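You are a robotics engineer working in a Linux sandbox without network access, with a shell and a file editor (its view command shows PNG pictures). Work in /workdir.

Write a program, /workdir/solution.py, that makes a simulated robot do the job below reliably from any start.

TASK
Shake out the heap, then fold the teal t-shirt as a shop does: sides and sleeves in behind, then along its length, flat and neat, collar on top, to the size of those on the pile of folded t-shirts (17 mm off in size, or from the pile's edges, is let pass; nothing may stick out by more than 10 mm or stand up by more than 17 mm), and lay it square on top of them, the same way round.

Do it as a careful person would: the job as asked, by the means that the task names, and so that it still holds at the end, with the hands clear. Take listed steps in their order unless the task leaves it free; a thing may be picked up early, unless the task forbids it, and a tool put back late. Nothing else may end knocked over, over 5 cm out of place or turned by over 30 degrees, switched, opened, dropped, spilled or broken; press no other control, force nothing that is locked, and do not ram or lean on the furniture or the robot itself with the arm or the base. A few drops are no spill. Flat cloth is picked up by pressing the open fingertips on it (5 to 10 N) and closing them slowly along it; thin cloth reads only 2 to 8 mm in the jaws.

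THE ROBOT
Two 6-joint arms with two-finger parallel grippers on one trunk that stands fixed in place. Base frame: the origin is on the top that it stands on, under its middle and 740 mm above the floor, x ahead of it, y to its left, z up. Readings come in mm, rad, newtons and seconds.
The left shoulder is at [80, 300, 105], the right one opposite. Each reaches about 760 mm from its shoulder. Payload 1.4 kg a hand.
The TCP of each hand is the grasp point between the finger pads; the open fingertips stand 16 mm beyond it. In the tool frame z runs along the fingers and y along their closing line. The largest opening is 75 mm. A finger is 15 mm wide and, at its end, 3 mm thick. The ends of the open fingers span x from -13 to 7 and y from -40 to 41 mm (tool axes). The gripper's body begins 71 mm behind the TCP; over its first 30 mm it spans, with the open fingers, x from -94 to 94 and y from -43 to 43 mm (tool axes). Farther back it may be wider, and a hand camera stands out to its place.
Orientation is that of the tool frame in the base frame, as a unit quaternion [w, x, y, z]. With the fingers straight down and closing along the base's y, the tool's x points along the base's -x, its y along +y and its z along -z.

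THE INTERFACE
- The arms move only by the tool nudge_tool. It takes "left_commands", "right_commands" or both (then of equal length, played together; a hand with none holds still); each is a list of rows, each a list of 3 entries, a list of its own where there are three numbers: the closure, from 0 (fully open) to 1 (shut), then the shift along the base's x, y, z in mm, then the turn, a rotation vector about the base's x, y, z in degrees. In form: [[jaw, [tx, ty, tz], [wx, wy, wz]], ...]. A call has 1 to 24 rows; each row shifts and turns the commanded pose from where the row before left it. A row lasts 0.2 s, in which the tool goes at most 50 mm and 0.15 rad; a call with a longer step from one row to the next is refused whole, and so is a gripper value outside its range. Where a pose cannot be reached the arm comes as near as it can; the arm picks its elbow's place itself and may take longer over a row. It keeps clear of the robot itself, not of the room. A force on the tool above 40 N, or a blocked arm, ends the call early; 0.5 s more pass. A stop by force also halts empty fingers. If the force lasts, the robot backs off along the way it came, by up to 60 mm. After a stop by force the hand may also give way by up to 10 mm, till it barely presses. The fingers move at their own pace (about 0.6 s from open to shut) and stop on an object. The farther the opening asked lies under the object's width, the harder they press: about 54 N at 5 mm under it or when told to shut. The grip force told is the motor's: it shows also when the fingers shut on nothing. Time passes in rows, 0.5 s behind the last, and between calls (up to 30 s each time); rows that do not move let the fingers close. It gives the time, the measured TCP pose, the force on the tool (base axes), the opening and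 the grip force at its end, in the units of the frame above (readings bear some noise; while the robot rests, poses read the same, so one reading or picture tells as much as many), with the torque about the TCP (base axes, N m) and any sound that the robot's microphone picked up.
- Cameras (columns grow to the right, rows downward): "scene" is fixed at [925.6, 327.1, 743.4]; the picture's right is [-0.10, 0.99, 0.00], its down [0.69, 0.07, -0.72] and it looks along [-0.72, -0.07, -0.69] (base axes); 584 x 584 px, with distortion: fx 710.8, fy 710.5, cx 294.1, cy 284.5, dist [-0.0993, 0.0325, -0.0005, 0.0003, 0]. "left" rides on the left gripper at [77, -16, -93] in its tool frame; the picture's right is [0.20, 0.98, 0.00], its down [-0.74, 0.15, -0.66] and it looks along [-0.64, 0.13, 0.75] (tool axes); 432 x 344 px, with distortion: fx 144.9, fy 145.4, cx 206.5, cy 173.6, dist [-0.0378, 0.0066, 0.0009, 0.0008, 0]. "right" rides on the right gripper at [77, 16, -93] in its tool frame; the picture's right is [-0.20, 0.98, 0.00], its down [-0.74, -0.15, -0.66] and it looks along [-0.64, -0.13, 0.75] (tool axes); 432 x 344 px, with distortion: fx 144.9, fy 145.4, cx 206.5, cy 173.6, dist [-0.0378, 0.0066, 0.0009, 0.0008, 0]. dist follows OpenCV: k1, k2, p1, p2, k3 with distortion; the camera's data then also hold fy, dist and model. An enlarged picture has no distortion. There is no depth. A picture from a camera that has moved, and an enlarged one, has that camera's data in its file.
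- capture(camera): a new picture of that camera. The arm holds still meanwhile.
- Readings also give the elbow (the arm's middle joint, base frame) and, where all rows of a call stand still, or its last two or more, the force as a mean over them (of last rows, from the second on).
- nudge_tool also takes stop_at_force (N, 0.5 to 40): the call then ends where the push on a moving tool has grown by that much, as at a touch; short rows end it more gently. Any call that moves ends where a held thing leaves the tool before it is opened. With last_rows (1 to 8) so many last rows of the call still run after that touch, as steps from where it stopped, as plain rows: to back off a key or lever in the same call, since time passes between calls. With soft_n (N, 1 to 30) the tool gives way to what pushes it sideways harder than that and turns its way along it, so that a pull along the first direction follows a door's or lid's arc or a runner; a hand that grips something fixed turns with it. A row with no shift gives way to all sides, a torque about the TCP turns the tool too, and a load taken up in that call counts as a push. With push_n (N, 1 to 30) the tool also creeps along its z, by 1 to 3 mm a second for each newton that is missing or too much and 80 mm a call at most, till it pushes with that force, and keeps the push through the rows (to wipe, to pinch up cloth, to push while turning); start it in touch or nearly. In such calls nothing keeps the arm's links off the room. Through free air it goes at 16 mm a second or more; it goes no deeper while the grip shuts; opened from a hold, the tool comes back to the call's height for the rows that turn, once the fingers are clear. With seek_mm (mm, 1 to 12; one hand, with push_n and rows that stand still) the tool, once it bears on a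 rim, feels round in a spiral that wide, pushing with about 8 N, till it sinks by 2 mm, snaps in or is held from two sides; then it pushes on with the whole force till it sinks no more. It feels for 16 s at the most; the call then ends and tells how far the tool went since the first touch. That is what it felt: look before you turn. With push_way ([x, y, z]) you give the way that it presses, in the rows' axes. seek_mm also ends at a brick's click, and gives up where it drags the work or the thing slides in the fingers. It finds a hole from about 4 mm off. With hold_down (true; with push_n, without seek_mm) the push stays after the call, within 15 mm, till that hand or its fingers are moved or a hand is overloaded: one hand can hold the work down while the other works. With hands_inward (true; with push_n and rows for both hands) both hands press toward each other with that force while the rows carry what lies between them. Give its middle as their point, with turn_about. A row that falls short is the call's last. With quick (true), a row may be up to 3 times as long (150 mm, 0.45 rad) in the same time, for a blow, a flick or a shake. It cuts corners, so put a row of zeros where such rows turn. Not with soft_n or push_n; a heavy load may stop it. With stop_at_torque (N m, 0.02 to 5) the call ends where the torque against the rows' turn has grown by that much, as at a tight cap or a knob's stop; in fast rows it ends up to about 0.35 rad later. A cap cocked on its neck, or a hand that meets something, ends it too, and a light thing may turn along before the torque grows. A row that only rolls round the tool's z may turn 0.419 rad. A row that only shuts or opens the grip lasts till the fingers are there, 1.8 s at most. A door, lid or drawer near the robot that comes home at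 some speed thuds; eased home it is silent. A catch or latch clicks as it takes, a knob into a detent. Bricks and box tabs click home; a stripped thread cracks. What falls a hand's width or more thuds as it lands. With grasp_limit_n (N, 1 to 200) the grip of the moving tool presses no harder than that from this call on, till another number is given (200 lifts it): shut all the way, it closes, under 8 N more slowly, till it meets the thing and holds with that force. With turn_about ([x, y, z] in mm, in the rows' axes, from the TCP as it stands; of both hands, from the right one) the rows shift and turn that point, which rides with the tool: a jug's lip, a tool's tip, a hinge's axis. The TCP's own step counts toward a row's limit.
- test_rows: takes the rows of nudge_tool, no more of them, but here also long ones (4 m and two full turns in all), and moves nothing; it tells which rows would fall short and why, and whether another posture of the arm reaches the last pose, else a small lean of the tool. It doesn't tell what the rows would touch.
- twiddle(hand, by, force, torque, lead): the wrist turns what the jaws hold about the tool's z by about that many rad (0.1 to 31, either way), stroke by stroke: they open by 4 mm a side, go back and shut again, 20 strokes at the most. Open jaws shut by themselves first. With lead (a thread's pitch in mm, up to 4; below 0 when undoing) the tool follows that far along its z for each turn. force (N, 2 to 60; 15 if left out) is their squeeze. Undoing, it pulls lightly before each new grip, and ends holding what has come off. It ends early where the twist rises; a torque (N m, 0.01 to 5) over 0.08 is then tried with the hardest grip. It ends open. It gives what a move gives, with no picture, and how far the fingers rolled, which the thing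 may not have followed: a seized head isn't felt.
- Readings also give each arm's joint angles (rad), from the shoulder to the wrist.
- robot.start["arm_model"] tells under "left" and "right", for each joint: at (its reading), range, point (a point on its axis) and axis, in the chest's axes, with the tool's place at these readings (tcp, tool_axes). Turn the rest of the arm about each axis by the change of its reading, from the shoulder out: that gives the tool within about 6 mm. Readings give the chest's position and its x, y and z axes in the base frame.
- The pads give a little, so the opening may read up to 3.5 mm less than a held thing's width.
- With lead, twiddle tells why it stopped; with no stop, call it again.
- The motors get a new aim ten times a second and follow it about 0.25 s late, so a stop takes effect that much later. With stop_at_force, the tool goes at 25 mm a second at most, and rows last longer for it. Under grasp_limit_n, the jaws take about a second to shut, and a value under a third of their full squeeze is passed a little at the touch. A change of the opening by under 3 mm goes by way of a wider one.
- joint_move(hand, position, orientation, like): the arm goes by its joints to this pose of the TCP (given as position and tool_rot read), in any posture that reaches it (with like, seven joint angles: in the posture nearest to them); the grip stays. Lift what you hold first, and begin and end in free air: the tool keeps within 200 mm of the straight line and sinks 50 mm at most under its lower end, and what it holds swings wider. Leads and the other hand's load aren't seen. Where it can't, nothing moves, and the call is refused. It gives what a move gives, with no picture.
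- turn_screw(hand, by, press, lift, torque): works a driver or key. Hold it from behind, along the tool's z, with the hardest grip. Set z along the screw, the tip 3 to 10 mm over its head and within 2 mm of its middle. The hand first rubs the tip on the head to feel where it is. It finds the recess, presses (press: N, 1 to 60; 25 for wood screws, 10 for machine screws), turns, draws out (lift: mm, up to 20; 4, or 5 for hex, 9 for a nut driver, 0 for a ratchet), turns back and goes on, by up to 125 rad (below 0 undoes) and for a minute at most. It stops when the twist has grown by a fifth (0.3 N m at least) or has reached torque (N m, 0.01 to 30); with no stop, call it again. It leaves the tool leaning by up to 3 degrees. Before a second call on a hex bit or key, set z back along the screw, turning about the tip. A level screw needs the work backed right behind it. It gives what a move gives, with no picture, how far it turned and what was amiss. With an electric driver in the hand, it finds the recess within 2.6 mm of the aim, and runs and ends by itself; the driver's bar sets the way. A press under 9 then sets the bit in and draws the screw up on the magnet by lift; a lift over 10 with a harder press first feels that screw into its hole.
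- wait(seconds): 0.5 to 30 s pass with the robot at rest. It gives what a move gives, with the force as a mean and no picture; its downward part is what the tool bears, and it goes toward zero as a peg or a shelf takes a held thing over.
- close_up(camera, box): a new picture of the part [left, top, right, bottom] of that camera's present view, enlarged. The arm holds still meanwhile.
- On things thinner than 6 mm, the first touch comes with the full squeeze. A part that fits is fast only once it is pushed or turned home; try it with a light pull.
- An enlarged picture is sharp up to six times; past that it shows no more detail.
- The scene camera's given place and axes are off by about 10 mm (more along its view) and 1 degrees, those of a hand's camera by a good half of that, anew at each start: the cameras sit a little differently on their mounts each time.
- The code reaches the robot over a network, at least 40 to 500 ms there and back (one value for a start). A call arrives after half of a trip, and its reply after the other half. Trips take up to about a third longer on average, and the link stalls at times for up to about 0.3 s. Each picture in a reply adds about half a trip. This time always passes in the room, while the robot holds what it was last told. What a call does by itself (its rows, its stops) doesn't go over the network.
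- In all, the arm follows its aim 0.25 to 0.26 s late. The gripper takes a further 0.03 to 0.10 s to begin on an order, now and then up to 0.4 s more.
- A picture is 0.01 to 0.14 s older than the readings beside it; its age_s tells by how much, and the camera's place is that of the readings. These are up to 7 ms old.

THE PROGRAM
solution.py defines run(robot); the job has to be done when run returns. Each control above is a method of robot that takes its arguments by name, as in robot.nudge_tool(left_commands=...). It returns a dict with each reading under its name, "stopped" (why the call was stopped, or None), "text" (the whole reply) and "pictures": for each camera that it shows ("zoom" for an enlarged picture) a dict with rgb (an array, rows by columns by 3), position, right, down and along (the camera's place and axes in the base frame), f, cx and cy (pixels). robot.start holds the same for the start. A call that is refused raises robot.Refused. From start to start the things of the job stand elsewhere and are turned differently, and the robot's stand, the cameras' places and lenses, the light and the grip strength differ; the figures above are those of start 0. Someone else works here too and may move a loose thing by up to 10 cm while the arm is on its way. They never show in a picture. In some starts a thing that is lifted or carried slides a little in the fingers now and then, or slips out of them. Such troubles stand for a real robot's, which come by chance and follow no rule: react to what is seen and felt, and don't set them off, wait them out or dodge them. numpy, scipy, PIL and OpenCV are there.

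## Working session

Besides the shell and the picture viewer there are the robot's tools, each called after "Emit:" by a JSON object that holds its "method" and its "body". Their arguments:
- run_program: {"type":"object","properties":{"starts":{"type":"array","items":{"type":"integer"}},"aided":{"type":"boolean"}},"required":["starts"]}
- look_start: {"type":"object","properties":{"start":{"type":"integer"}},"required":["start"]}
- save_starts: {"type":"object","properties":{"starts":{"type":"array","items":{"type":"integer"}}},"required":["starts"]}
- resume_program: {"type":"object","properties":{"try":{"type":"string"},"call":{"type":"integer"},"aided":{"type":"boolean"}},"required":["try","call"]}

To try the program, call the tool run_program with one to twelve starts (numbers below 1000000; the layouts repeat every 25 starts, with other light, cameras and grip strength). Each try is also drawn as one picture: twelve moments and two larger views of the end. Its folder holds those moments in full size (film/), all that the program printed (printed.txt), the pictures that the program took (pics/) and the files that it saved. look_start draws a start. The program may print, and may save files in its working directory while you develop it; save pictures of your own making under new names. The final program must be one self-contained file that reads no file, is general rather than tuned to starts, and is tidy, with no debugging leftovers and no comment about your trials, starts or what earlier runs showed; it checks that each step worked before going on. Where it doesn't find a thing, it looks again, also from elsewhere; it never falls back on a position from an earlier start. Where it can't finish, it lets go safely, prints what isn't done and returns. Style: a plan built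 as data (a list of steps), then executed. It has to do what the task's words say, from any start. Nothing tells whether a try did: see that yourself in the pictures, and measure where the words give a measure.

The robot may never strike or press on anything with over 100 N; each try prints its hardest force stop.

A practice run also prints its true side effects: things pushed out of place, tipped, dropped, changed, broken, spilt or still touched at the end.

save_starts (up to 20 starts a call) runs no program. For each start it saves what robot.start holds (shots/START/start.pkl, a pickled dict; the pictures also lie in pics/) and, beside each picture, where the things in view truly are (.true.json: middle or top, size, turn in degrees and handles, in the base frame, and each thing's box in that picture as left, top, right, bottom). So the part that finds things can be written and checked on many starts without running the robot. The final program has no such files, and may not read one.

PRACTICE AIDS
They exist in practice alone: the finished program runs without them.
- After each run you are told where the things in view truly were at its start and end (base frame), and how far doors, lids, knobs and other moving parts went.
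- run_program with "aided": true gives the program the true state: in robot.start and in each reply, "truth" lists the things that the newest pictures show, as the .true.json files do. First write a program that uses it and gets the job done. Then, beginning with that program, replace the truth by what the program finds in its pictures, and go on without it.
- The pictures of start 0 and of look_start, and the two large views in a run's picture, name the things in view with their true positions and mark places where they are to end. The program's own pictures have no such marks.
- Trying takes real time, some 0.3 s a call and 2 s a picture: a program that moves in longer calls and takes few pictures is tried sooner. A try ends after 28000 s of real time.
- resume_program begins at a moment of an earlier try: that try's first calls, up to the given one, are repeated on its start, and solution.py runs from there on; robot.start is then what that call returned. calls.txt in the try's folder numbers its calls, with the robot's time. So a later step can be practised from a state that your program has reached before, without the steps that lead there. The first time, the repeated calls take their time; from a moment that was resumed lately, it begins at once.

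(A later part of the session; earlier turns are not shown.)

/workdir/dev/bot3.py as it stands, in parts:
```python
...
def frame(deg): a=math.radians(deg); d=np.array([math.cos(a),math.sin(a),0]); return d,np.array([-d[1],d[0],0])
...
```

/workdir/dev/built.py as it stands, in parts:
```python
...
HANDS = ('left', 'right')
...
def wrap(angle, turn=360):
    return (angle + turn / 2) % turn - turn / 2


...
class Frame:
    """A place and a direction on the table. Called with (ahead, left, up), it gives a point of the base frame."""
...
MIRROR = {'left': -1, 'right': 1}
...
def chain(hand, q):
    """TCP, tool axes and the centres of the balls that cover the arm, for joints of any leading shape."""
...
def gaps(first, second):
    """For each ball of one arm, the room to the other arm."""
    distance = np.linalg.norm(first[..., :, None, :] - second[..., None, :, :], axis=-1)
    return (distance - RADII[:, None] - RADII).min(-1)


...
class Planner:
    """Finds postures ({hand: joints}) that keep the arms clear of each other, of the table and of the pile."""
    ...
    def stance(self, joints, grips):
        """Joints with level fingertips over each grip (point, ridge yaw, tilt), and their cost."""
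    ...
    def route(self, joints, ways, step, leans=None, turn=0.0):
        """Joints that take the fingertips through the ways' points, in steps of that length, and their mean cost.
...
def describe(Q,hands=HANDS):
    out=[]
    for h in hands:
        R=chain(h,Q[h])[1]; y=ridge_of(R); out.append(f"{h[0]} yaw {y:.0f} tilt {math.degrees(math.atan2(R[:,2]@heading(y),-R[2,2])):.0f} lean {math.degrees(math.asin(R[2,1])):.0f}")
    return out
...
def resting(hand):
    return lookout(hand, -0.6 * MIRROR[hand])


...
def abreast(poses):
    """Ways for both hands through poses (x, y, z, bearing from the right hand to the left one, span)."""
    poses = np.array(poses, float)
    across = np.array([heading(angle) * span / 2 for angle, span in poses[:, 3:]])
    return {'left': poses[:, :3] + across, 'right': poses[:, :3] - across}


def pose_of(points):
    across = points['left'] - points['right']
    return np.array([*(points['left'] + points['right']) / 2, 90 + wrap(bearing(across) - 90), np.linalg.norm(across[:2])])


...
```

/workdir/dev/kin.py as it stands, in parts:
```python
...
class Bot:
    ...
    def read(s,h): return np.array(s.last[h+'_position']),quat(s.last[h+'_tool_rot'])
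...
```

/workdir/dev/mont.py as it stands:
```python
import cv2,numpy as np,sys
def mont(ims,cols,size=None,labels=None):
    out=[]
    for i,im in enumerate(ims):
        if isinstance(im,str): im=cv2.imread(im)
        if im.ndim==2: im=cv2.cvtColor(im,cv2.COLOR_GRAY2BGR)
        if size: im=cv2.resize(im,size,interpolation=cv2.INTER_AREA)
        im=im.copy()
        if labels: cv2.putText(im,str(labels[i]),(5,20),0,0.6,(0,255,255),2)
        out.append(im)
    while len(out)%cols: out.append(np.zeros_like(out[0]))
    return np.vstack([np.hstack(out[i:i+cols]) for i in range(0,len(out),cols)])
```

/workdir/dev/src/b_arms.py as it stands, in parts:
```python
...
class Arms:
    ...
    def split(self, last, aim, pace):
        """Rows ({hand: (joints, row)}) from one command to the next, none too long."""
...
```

View /workdir/dev/m1.png

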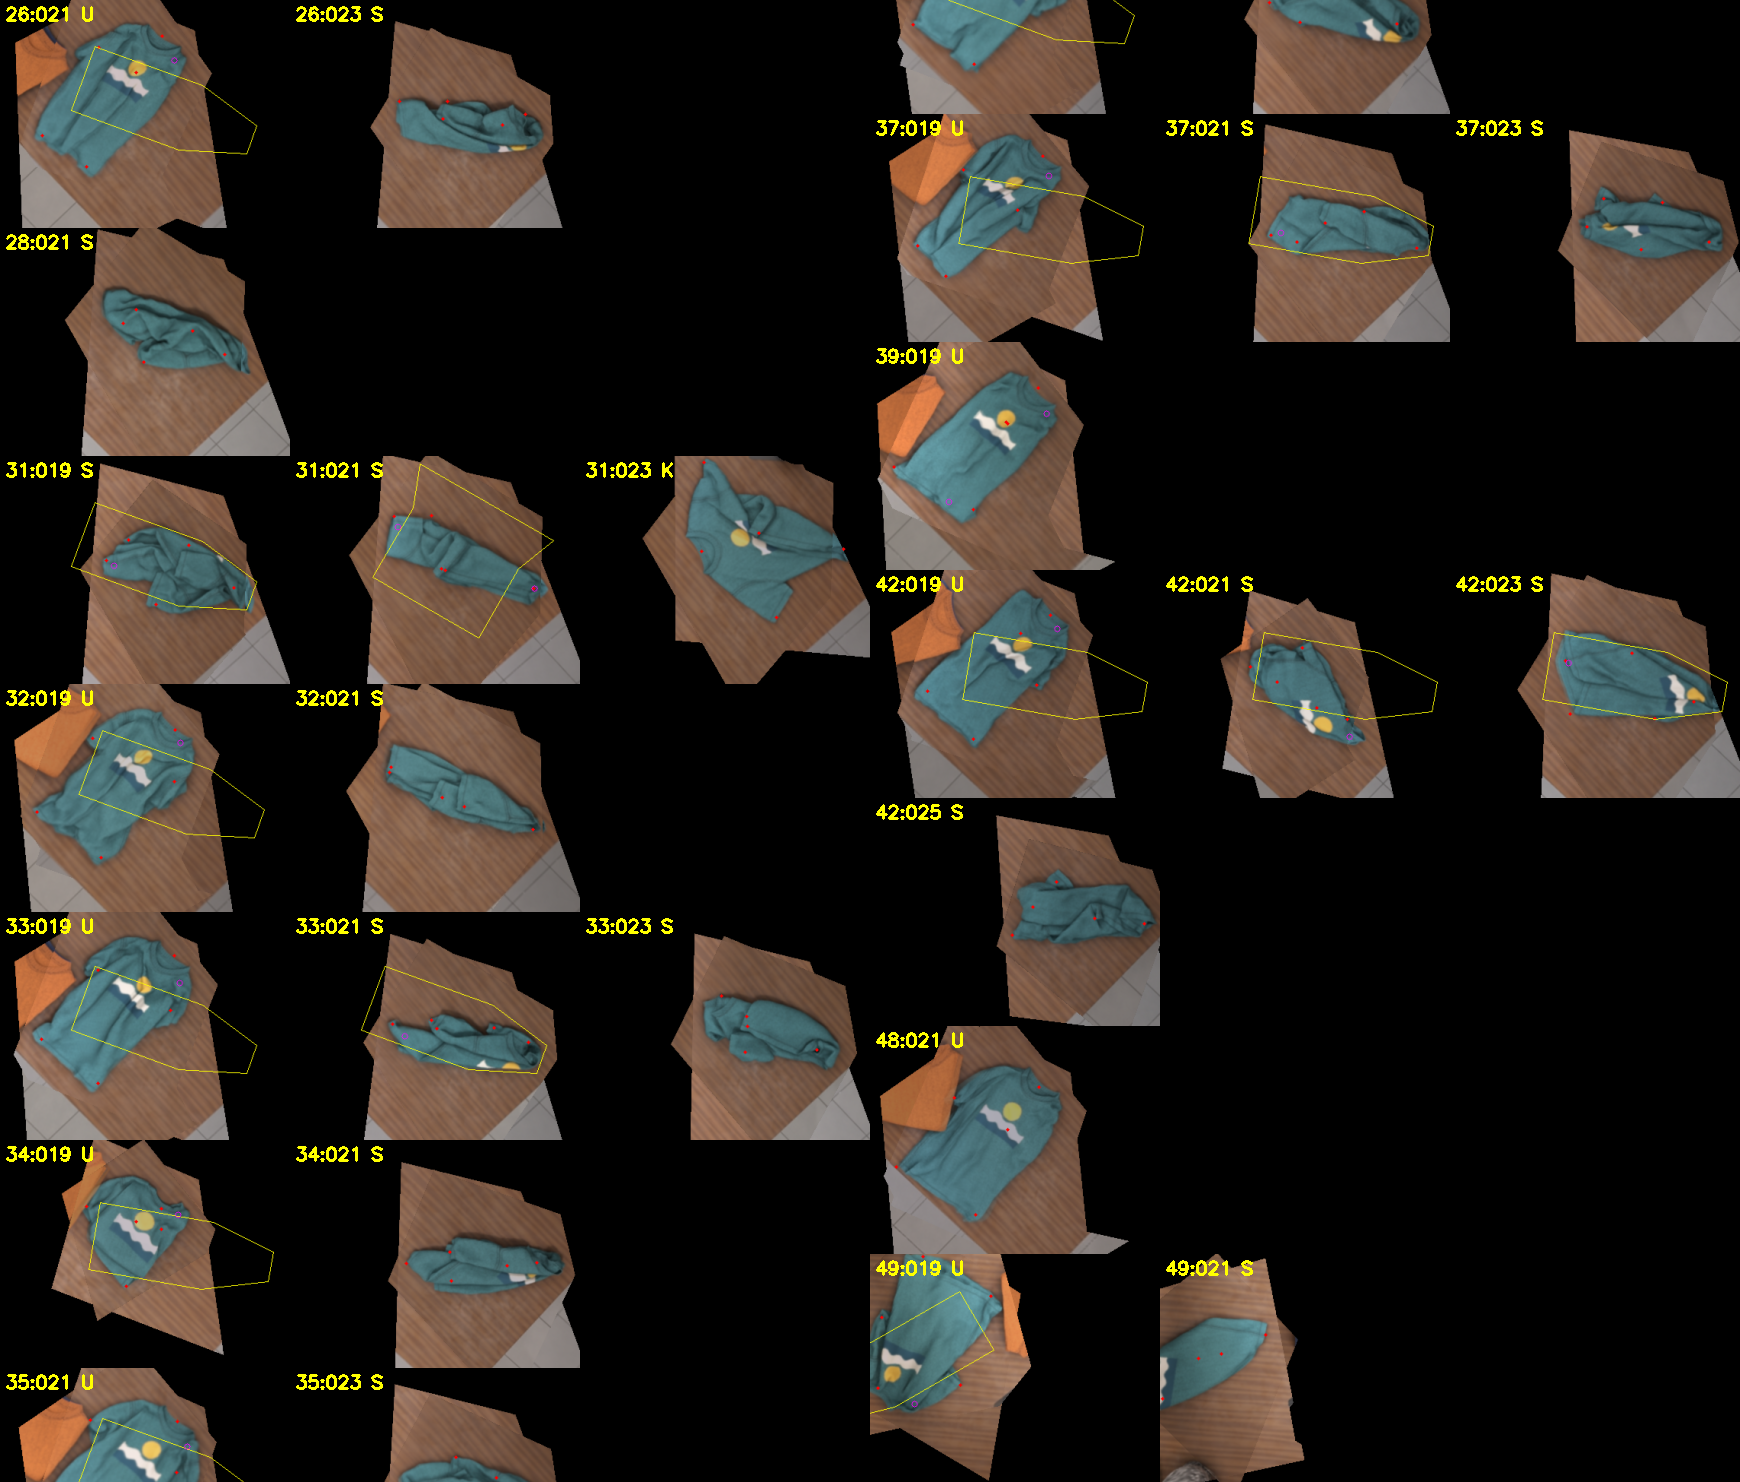

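```bash
cd /workdir/dev; cat > /tmp/g1.py <<'EOF'
import sys,re,cv2,numpy as np; sys.path.insert(0,'/workdir/dev')
from mont import *
ims=[];lab=[]
for rs in sys.argv[1:]:
    log=open(f'/workdir/data/{rs}/log.txt').read(); part=log[log.index('OP fold it along'):]
    for g in re.findall(r' gl(\d+)',part)[:2]:
        im=cv2.imread(f'/workdir/data/{rs}/gl{g}.jpg'); ims.append(cv2.resize(im[40:340,0:380],None,fx=1.55,fy=1.55,interpolation=cv2.INTER_CUBIC)); lab.append(rs+' '+g)
    print(rs,[l[:150] for l in part.split('\n') if ' gl0' in l or 'carry.carry' in l or 'yaw' in l][:8])
cv2.imwrite('/workdir/dev/m1.png',mont(ims,3,None,lab))
EOF
python /tmp/g1.py 058/48 058/49 058/33
```

```text
058/48 ["  stance 286 ['l yaw 52 tilt -38 lean 0', 'r yaw 46 tilt 24 lean -0']", '  carry.carry t=425.5 r78 | l 400,82,279 e -3,0,3 F -1,0,-3 op 7.3 | r 343,22,273 e 1,-2,-4 F 0,0,-2 op 7.1 gap 31  ', '  carry.carry t=431.1 r98 | l 122,-71,275 e 6,-3,1 F -1,1,-2 op 7.3 | r 109,-149,272 e -2,-3,-1 F 0,-1,1 op 7.1 gap 40  ', '     gl016 [[[129,-129,85],[132,-58,86],[96,-125,158],[125,-89,148]],[92,-94,82]] 0.1 299.0', '  carry.carry t=437.7 r109 | l 321,-88,80 e -7,0,11 F -3,1,-2 op 7.3 | r 308,-171,77 e -12,0,7 F -3,1,-1 op 7.0 gap 40  ', '  carry.carry t=438.8 r18 | l 332,-88,72 e 4,0,2 F -3,1,0 op 7.3 | r 316,-172,70 e -5,-1,1 F -3,0,-1 op 7.0 gap 41  ', "    ['l yaw 48 tilt -43 lean 3', 'r yaw 73 tilt 39 lean 36']", '     gl017 [[[183,-148,54],[197,-40,54],[210,-125,76],[224,-93,65]],[162,-71,43]] 0.25 94.0']
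058/49 ["  stance 134 ['l yaw -122 tilt 41 lean -0', 'r yaw 50 tilt 38 lean -0']", '  carry.carry t=371.4 r133 | l 401,-119,271 e -4,-1,-5 F -1,0,-1 op 6.4 | r 346,-178,277 e -3,3,1 F 1,0,-3 op 6.4 gap 30  ', '  carry.carry t=377.5 r158 | l 376,244,273 e -1,-6,0 F 2,-1,1 op 6.4 | r 382,173,275 e -3,7,1 F -2,-1,-4 op 6.6 gap 23  ', '     gl014 [[[342,262,110],[372,207,81],[366,271,182],[387,176,149]],[419,184,84]] 0.1 300.0', '  carry.carry t=384.1 r161 | l 189,226,86 e 24,-2,17 F 0,-1,-1 op 6.3 | r 190,155,84 e 16,10,15 F 1,4,0 op 6.5 gap 25  ', '  carry.carry t=385.6 r42 | l 171,223,70 e 6,-5,1 F 0,-3,-1 op 6.3 | r 173,153,75 e -1,9,5 F 0,2,-1 op 6.5 gap 22  ', "    ['l yaw -77 tilt 26 lean -23', 'r yaw 93 tilt 50 lean -21']", '     gl015 [[[281,273,57],[317,191,45],[240,257,58],[287,166,61]],[355,180,43]] 0.25 95.0']
058/33 ["  stance 211 ['l yaw 51 tilt -37 lean 0', 'r yaw 50 tilt 24 lean -0']", '  carry.carry t=300.6 r66 | l 402,70,274 e -2,1,-2 F 0,0,-2 op 7.5 | r 346,11,274 e 4,-1,-2 F 1,0,0 op 7.5 gap 29  ', '  carry.carry t=304.2 r48 | l 200,-45,273 e -1,-1,0 F -2,1,-2 op 7.5 | r 145,-105,276 e 3,-2,2 F 1,0,1 op 7.5 gap 31  ', '     gl014 [[[160,-83,92],[206,-59,83],[159,-73,142],[210,-54,147]],[168,-40,88]] 0.1 301.0', '  carry.carry t=309.9 r168 | l 351,-194,75 e -1,0,5 F -2,1,0 op 7.5 | r 294,-257,68 e 2,-4,-1 F -2,1,0 op 7.5 gap 44  ', "    ['l yaw 61 tilt -31 lean -2', 'r yaw 58 tilt 46 lean 27']", '     gl015 [[[192,-131,49],[243,-71,51],[235,-131,61],[293,-141,63]],[216,-84,43]] 0.23 105.0', "  stance 322 ['l yaw 48 tilt -33 lean 0', 'r yaw 21 tilt 18 lean -0']"]
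```

View /workdir/dev/m1.png

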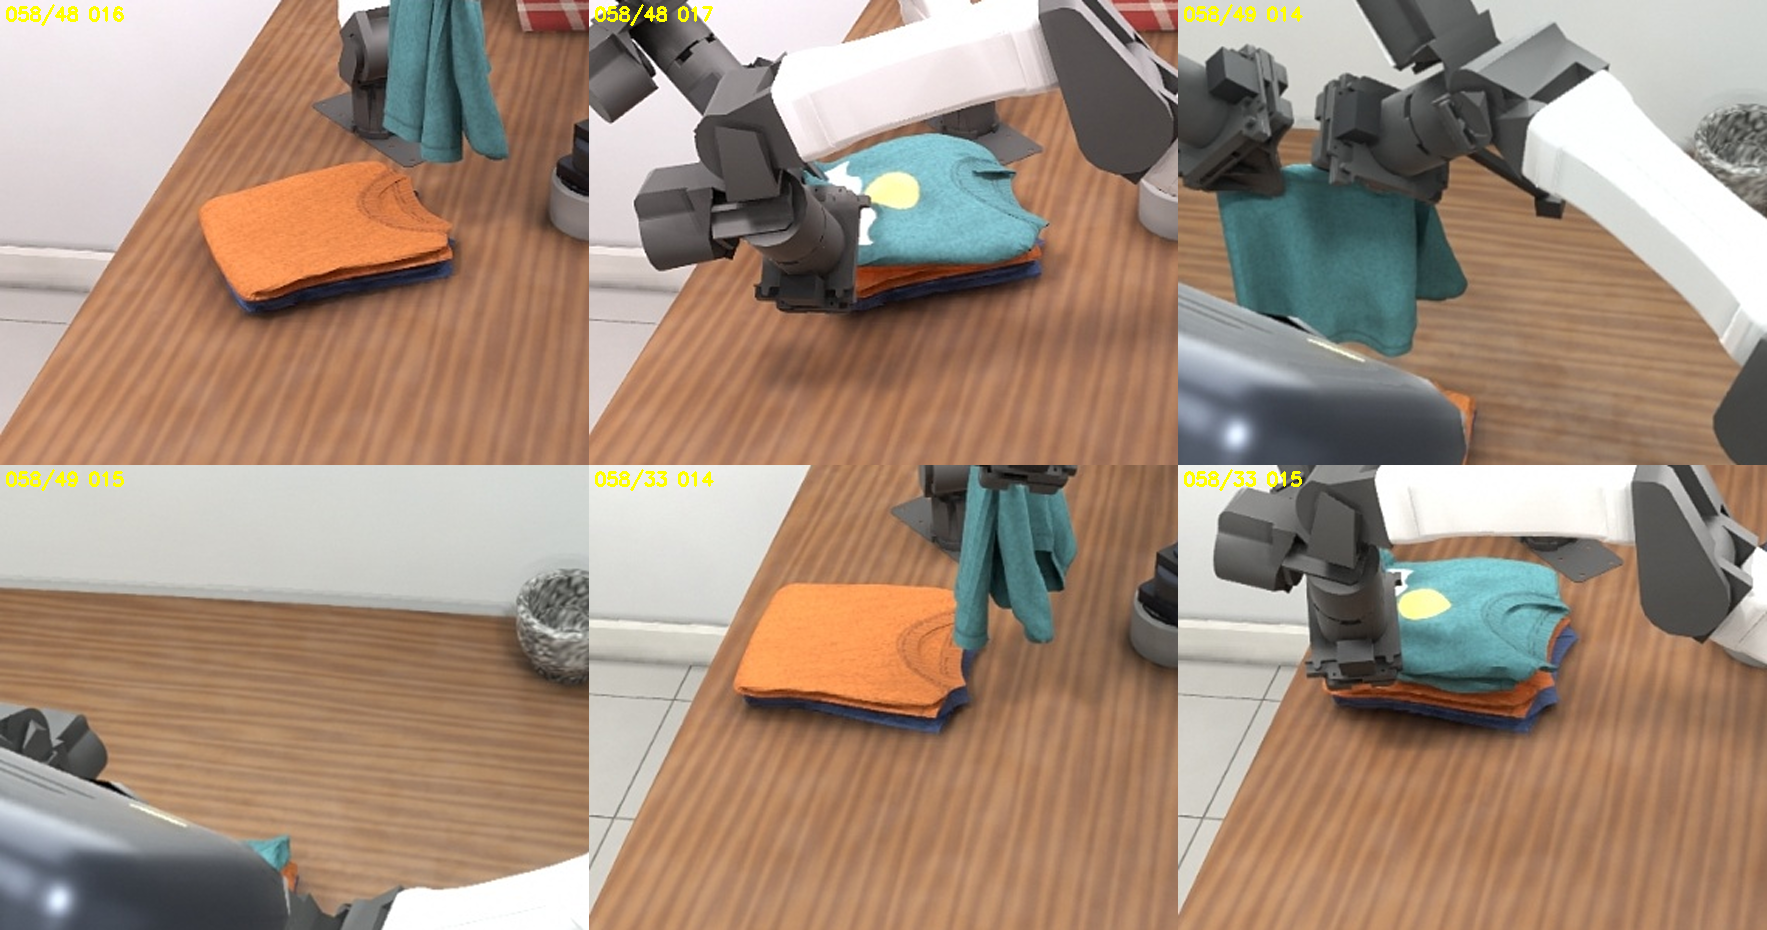

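```bash
cd /workdir/dev; cat > /tmp/st1.py <<'EOF'
import sys; sys.path.insert(0,'/workdir/dev')
from built import *
import built as B
class PP(Pile):
    def __init__(s,o,a): s.frame=Frame(o,a); s.length,s.width,s.height=217,175,31.5
def test(po,pa,mid,sa,half):
    pl=Planner(); pile=pl.pile=PP(po,pa); way=1; top=51.5
    fold=Frame(mid,sa-2.5); bed=Frame(pile.frame(-108),pa+1.2)
    grips={h:(fold(0,way*MIRROR[h]*half,3),fold.angle+90) for h in HANDS}
    first=pose_of({h:grips[h][0] for h in HANDS})+[0,0,0,0,4]; line=first[3]+wrap(bed.angle-fold.angle)
    lay=[[*bed(a,0,top+u),line,first[4]] for a,u in ((246,222),(236,200),(77,50),(33,18))]
    lift=[first+[0,0,60,0,0],*np.linspace(first+[0,0,top+222,0,0],lay[0],3)]
    ways=abreast(lift+lay[1:]); leans=[0]*4+[0,25,40]; J={h:resting(h) for h in HANDS}
    for fl,tl in ((180,-15),(0,30),(0,45)):
        for tr in (30,):
            post,c=pl.stance(J,{'left':(grips['left'][0],grips['left'][1]+fl,tl),'right':(grips['right'][0],grips['right'][1]+180,tr)})
            st,rc=pl.route(post,ways,70,leans)
            g=min(gaps(*[chain(h,s[h])[2] for h in HANDS]).min() for s in st); g0=gaps(*[chain(h,post[h])[2] for h in HANDS]).min()
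            print(f'strip {sa} mid {mid} half {half} line {first[3]:.0f}->{line:.0f} stance {c:.0f} route {rc:.0f} gap {g0:.0f}/{g:.0f}',describe(post),describe(st[-1]),flush=True)
for sa,mid in eval(sys.argv[1]):
    for half in (40,50): test((251,-115),167,mid,sa,half)
EOF
(python /tmp/st1.py "[(135,(372,52)),(147,(372,70))]" > /tmp/o1.txt & python /tmp/st1.py "[(158,(372,90)),(167,(372,110))]" > /tmp/o2.txt; wait); cat /tmp/o1.txt /tmp/o2.txt | sed "s/'//g"
```

```text
strip 135 mid (372, 52) half 40 line 42->78 stance 163 route 76 gap 24/29 [l yaw 51 tilt -38 lean 0, r yaw 45 tilt 24 lean -0] [l yaw 70 tilt -38 lean 20, r yaw 80 tilt 34 lean 15]
strip 135 mid (372, 52) half 40 line 42->78 stance 232 route 45 gap 27/30 [l yaw -123 tilt 48 lean -0, r yaw 56 tilt 25 lean -0] [l yaw -82 tilt 49 lean -36, r yaw 90 tilt 29 lean 8]
strip 135 mid (372, 52) half 40 line 42->78 stance 245 route 43 gap 27/30 [l yaw -123 tilt 48 lean -0, r yaw 56 tilt 25 lean -0] [l yaw -82 tilt 48 lean -37, r yaw 91 tilt 32 lean 14]
strip 135 mid (372, 52) half 50 line 42->78 stance 29 route 61 gap 28/30 [l yaw 48 tilt -34 lean 0, r yaw 43 tilt 23 lean -0] [l yaw 71 tilt -37 lean 21, r yaw 78 tilt 30 lean 29]
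strip 135 mid (372, 52) half 50 line 42->78 stance 72 route 40 gap 28/30 [l yaw -125 tilt 43 lean -0, r yaw 51 tilt 23 lean -0] [l yaw -85 tilt 41 lean -33, r yaw 87 tilt 29 lean 24]
strip 135 mid (372, 52) half 50 line 42->78 stance 76 route 40 gap 29/30 [l yaw -125 tilt 43 lean -0, r yaw 51 tilt 23 lean -0] [l yaw -85 tilt 41 lean -33, r yaw 87 tilt 29 lean 24]
strip 147 mid (372, 70) half 40 line 54->78 stance 163 route 71 gap 24/29 [l yaw 63 tilt -38 lean 0, r yaw 57 tilt 24 lean -0] [l yaw 70 tilt -38 lean 18, r yaw 75 tilt 30 lean 10]
strip 147 mid (372, 70) half 40 line 54->78 stance 157 route 35 gap 27/30 [l yaw -119 tilt 48 lean -0, r yaw 60 tilt 25 lean 0] [l yaw -92 tilt 51 lean -32, r yaw 83 tilt 30 lean 26]
strip 147 mid (372, 70) half 40 line 54->78 stance 155 route 35 gap 27/30 [l yaw -119 tilt 48 lean -0, r yaw 60 tilt 25 lean 0] [l yaw -92 tilt 51 lean -32, r yaw 83 tilt 30 lean 26]
strip 147 mid (372, 70) half 50 line 54->78 stance 2332 route 201 gap -5/29 [l yaw 80 tilt -22 lean 7, r yaw 76 tilt 8 lean 4] [l yaw 72 tilt -36 lean 23, r yaw 107 tilt -0 lean -10]
strip 147 mid (372, 70) half 50 line 54->78 stance 17 route 34 gap 29/31 [l yaw -122 tilt 43 lean -0, r yaw 57 tilt 23 lean 0] [l yaw -95 tilt 46 lean -27, r yaw 79 tilt 26 lean 27]
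strip 147 mid (372, 70) half 50 line 54->78 stance 15 route 34 gap 29/31 [l yaw -122 tilt 43 lean -0, r yaw 57 tilt 23 lean 0] [l yaw -96 tilt 46 lean -28, r yaw 79 tilt 26 lean 27]
strip 158 mid (372, 90) half 40 line 66->78 stance 163 route 70 gap 24/29 [l yaw 74 tilt -38 lean 0, r yaw 68 tilt 24 lean -0] [l yaw 70 tilt -38 lean 21, r yaw 81 tilt 34 lean 16]
strip 158 mid (372, 90) half 40 line 66->78 stance 143 route 31 gap 28/30 [l yaw -114 tilt 48 lean -0, r yaw 66 tilt 25 lean 0] [l yaw -99 tilt 53 lean -27, r yaw 78 tilt 28 lean 28]
strip 158 mid (372, 90) half 40 line 66->78 stance 137 route 30 gap 28/30 [l yaw -114 tilt 48 lean -0, r yaw 66 tilt 25 lean 0] [l yaw -99 tilt 53 lean -26, r yaw 77 tilt 28 lean 28]
strip 158 mid (372, 90) half 50 line 65->78 stance 1648 route 202 gap -2/29 [l yaw 94 tilt -23 lean 5, r yaw 78 tilt 10 lean 0] [l yaw 72 tilt -37 lean 23, r yaw 96 tilt 10 lean -16]
strip 158 mid (372, 90) half 50 line 65->78 stance 13 route 31 gap 29/31 [l yaw -114 tilt 43 lean -0, r yaw 66 tilt 22 lean 0] [l yaw -99 tilt 47 lean -25, r yaw 77 tilt 25 lean 28]
strip 158 mid (372, 90) half 50 line 65->78 stance 10 route 31 gap 29/31 [l yaw -115 tilt 43 lean -0, r yaw 66 tilt 22 lean 0] [l yaw -100 tilt 47 lean -25, r yaw 77 tilt 25 lean 28]
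strip 167 mid (372, 110) half 40 line 75->78 stance 163 route 73 gap 24/30 [l yaw 83 tilt -38 lean 0, r yaw 77 tilt 24 lean -0] [l yaw 70 tilt -39 lean 17, r yaw 76 tilt 31 lean 12]
strip 167 mid (372, 110) half 40 line 75->78 stance 143 route 28 gap 28/30 [l yaw -105 tilt 48 lean -0, r yaw 75 tilt 25 lean 0] [l yaw -99 tilt 53 lean -27, r yaw 78 tilt 28 lean 28]
strip 167 mid (372, 110) half 40 line 75->78 stance 137 route 28 gap 28/30 [l yaw -105 tilt 48 lean -0, r yaw 75 tilt 25 lean 0] [l yaw -99 tilt 53 lean -26, r yaw 77 tilt 27 lean 28]
strip 167 mid (372, 110) half 50 line 75->78 stance 2971 route 182 gap -13/29 [l yaw 95 tilt -20 lean 4, r yaw 94 tilt 9 lean 1] [l yaw 72 tilt -36 lean 23, r yaw 106 tilt 3 lean -12]
strip 167 mid (372, 110) half 50 line 75->78 stance 13 route 29 gap 29/30 [l yaw -105 tilt 43 lean -0, r yaw 75 tilt 22 lean 0] [l yaw -99 tilt 47 lean -24, r yaw 77 tilt 25 lean 28]
strip 167 mid (372, 110) half 50 line 75->78 stance 10 route 29 gap 29/30 [l yaw -106 tilt 43 lean -0, r yaw 75 tilt 22 lean 0] [l yaw -100 tilt 47 lean -24, r yaw 77 tilt 25 lean 28]
```

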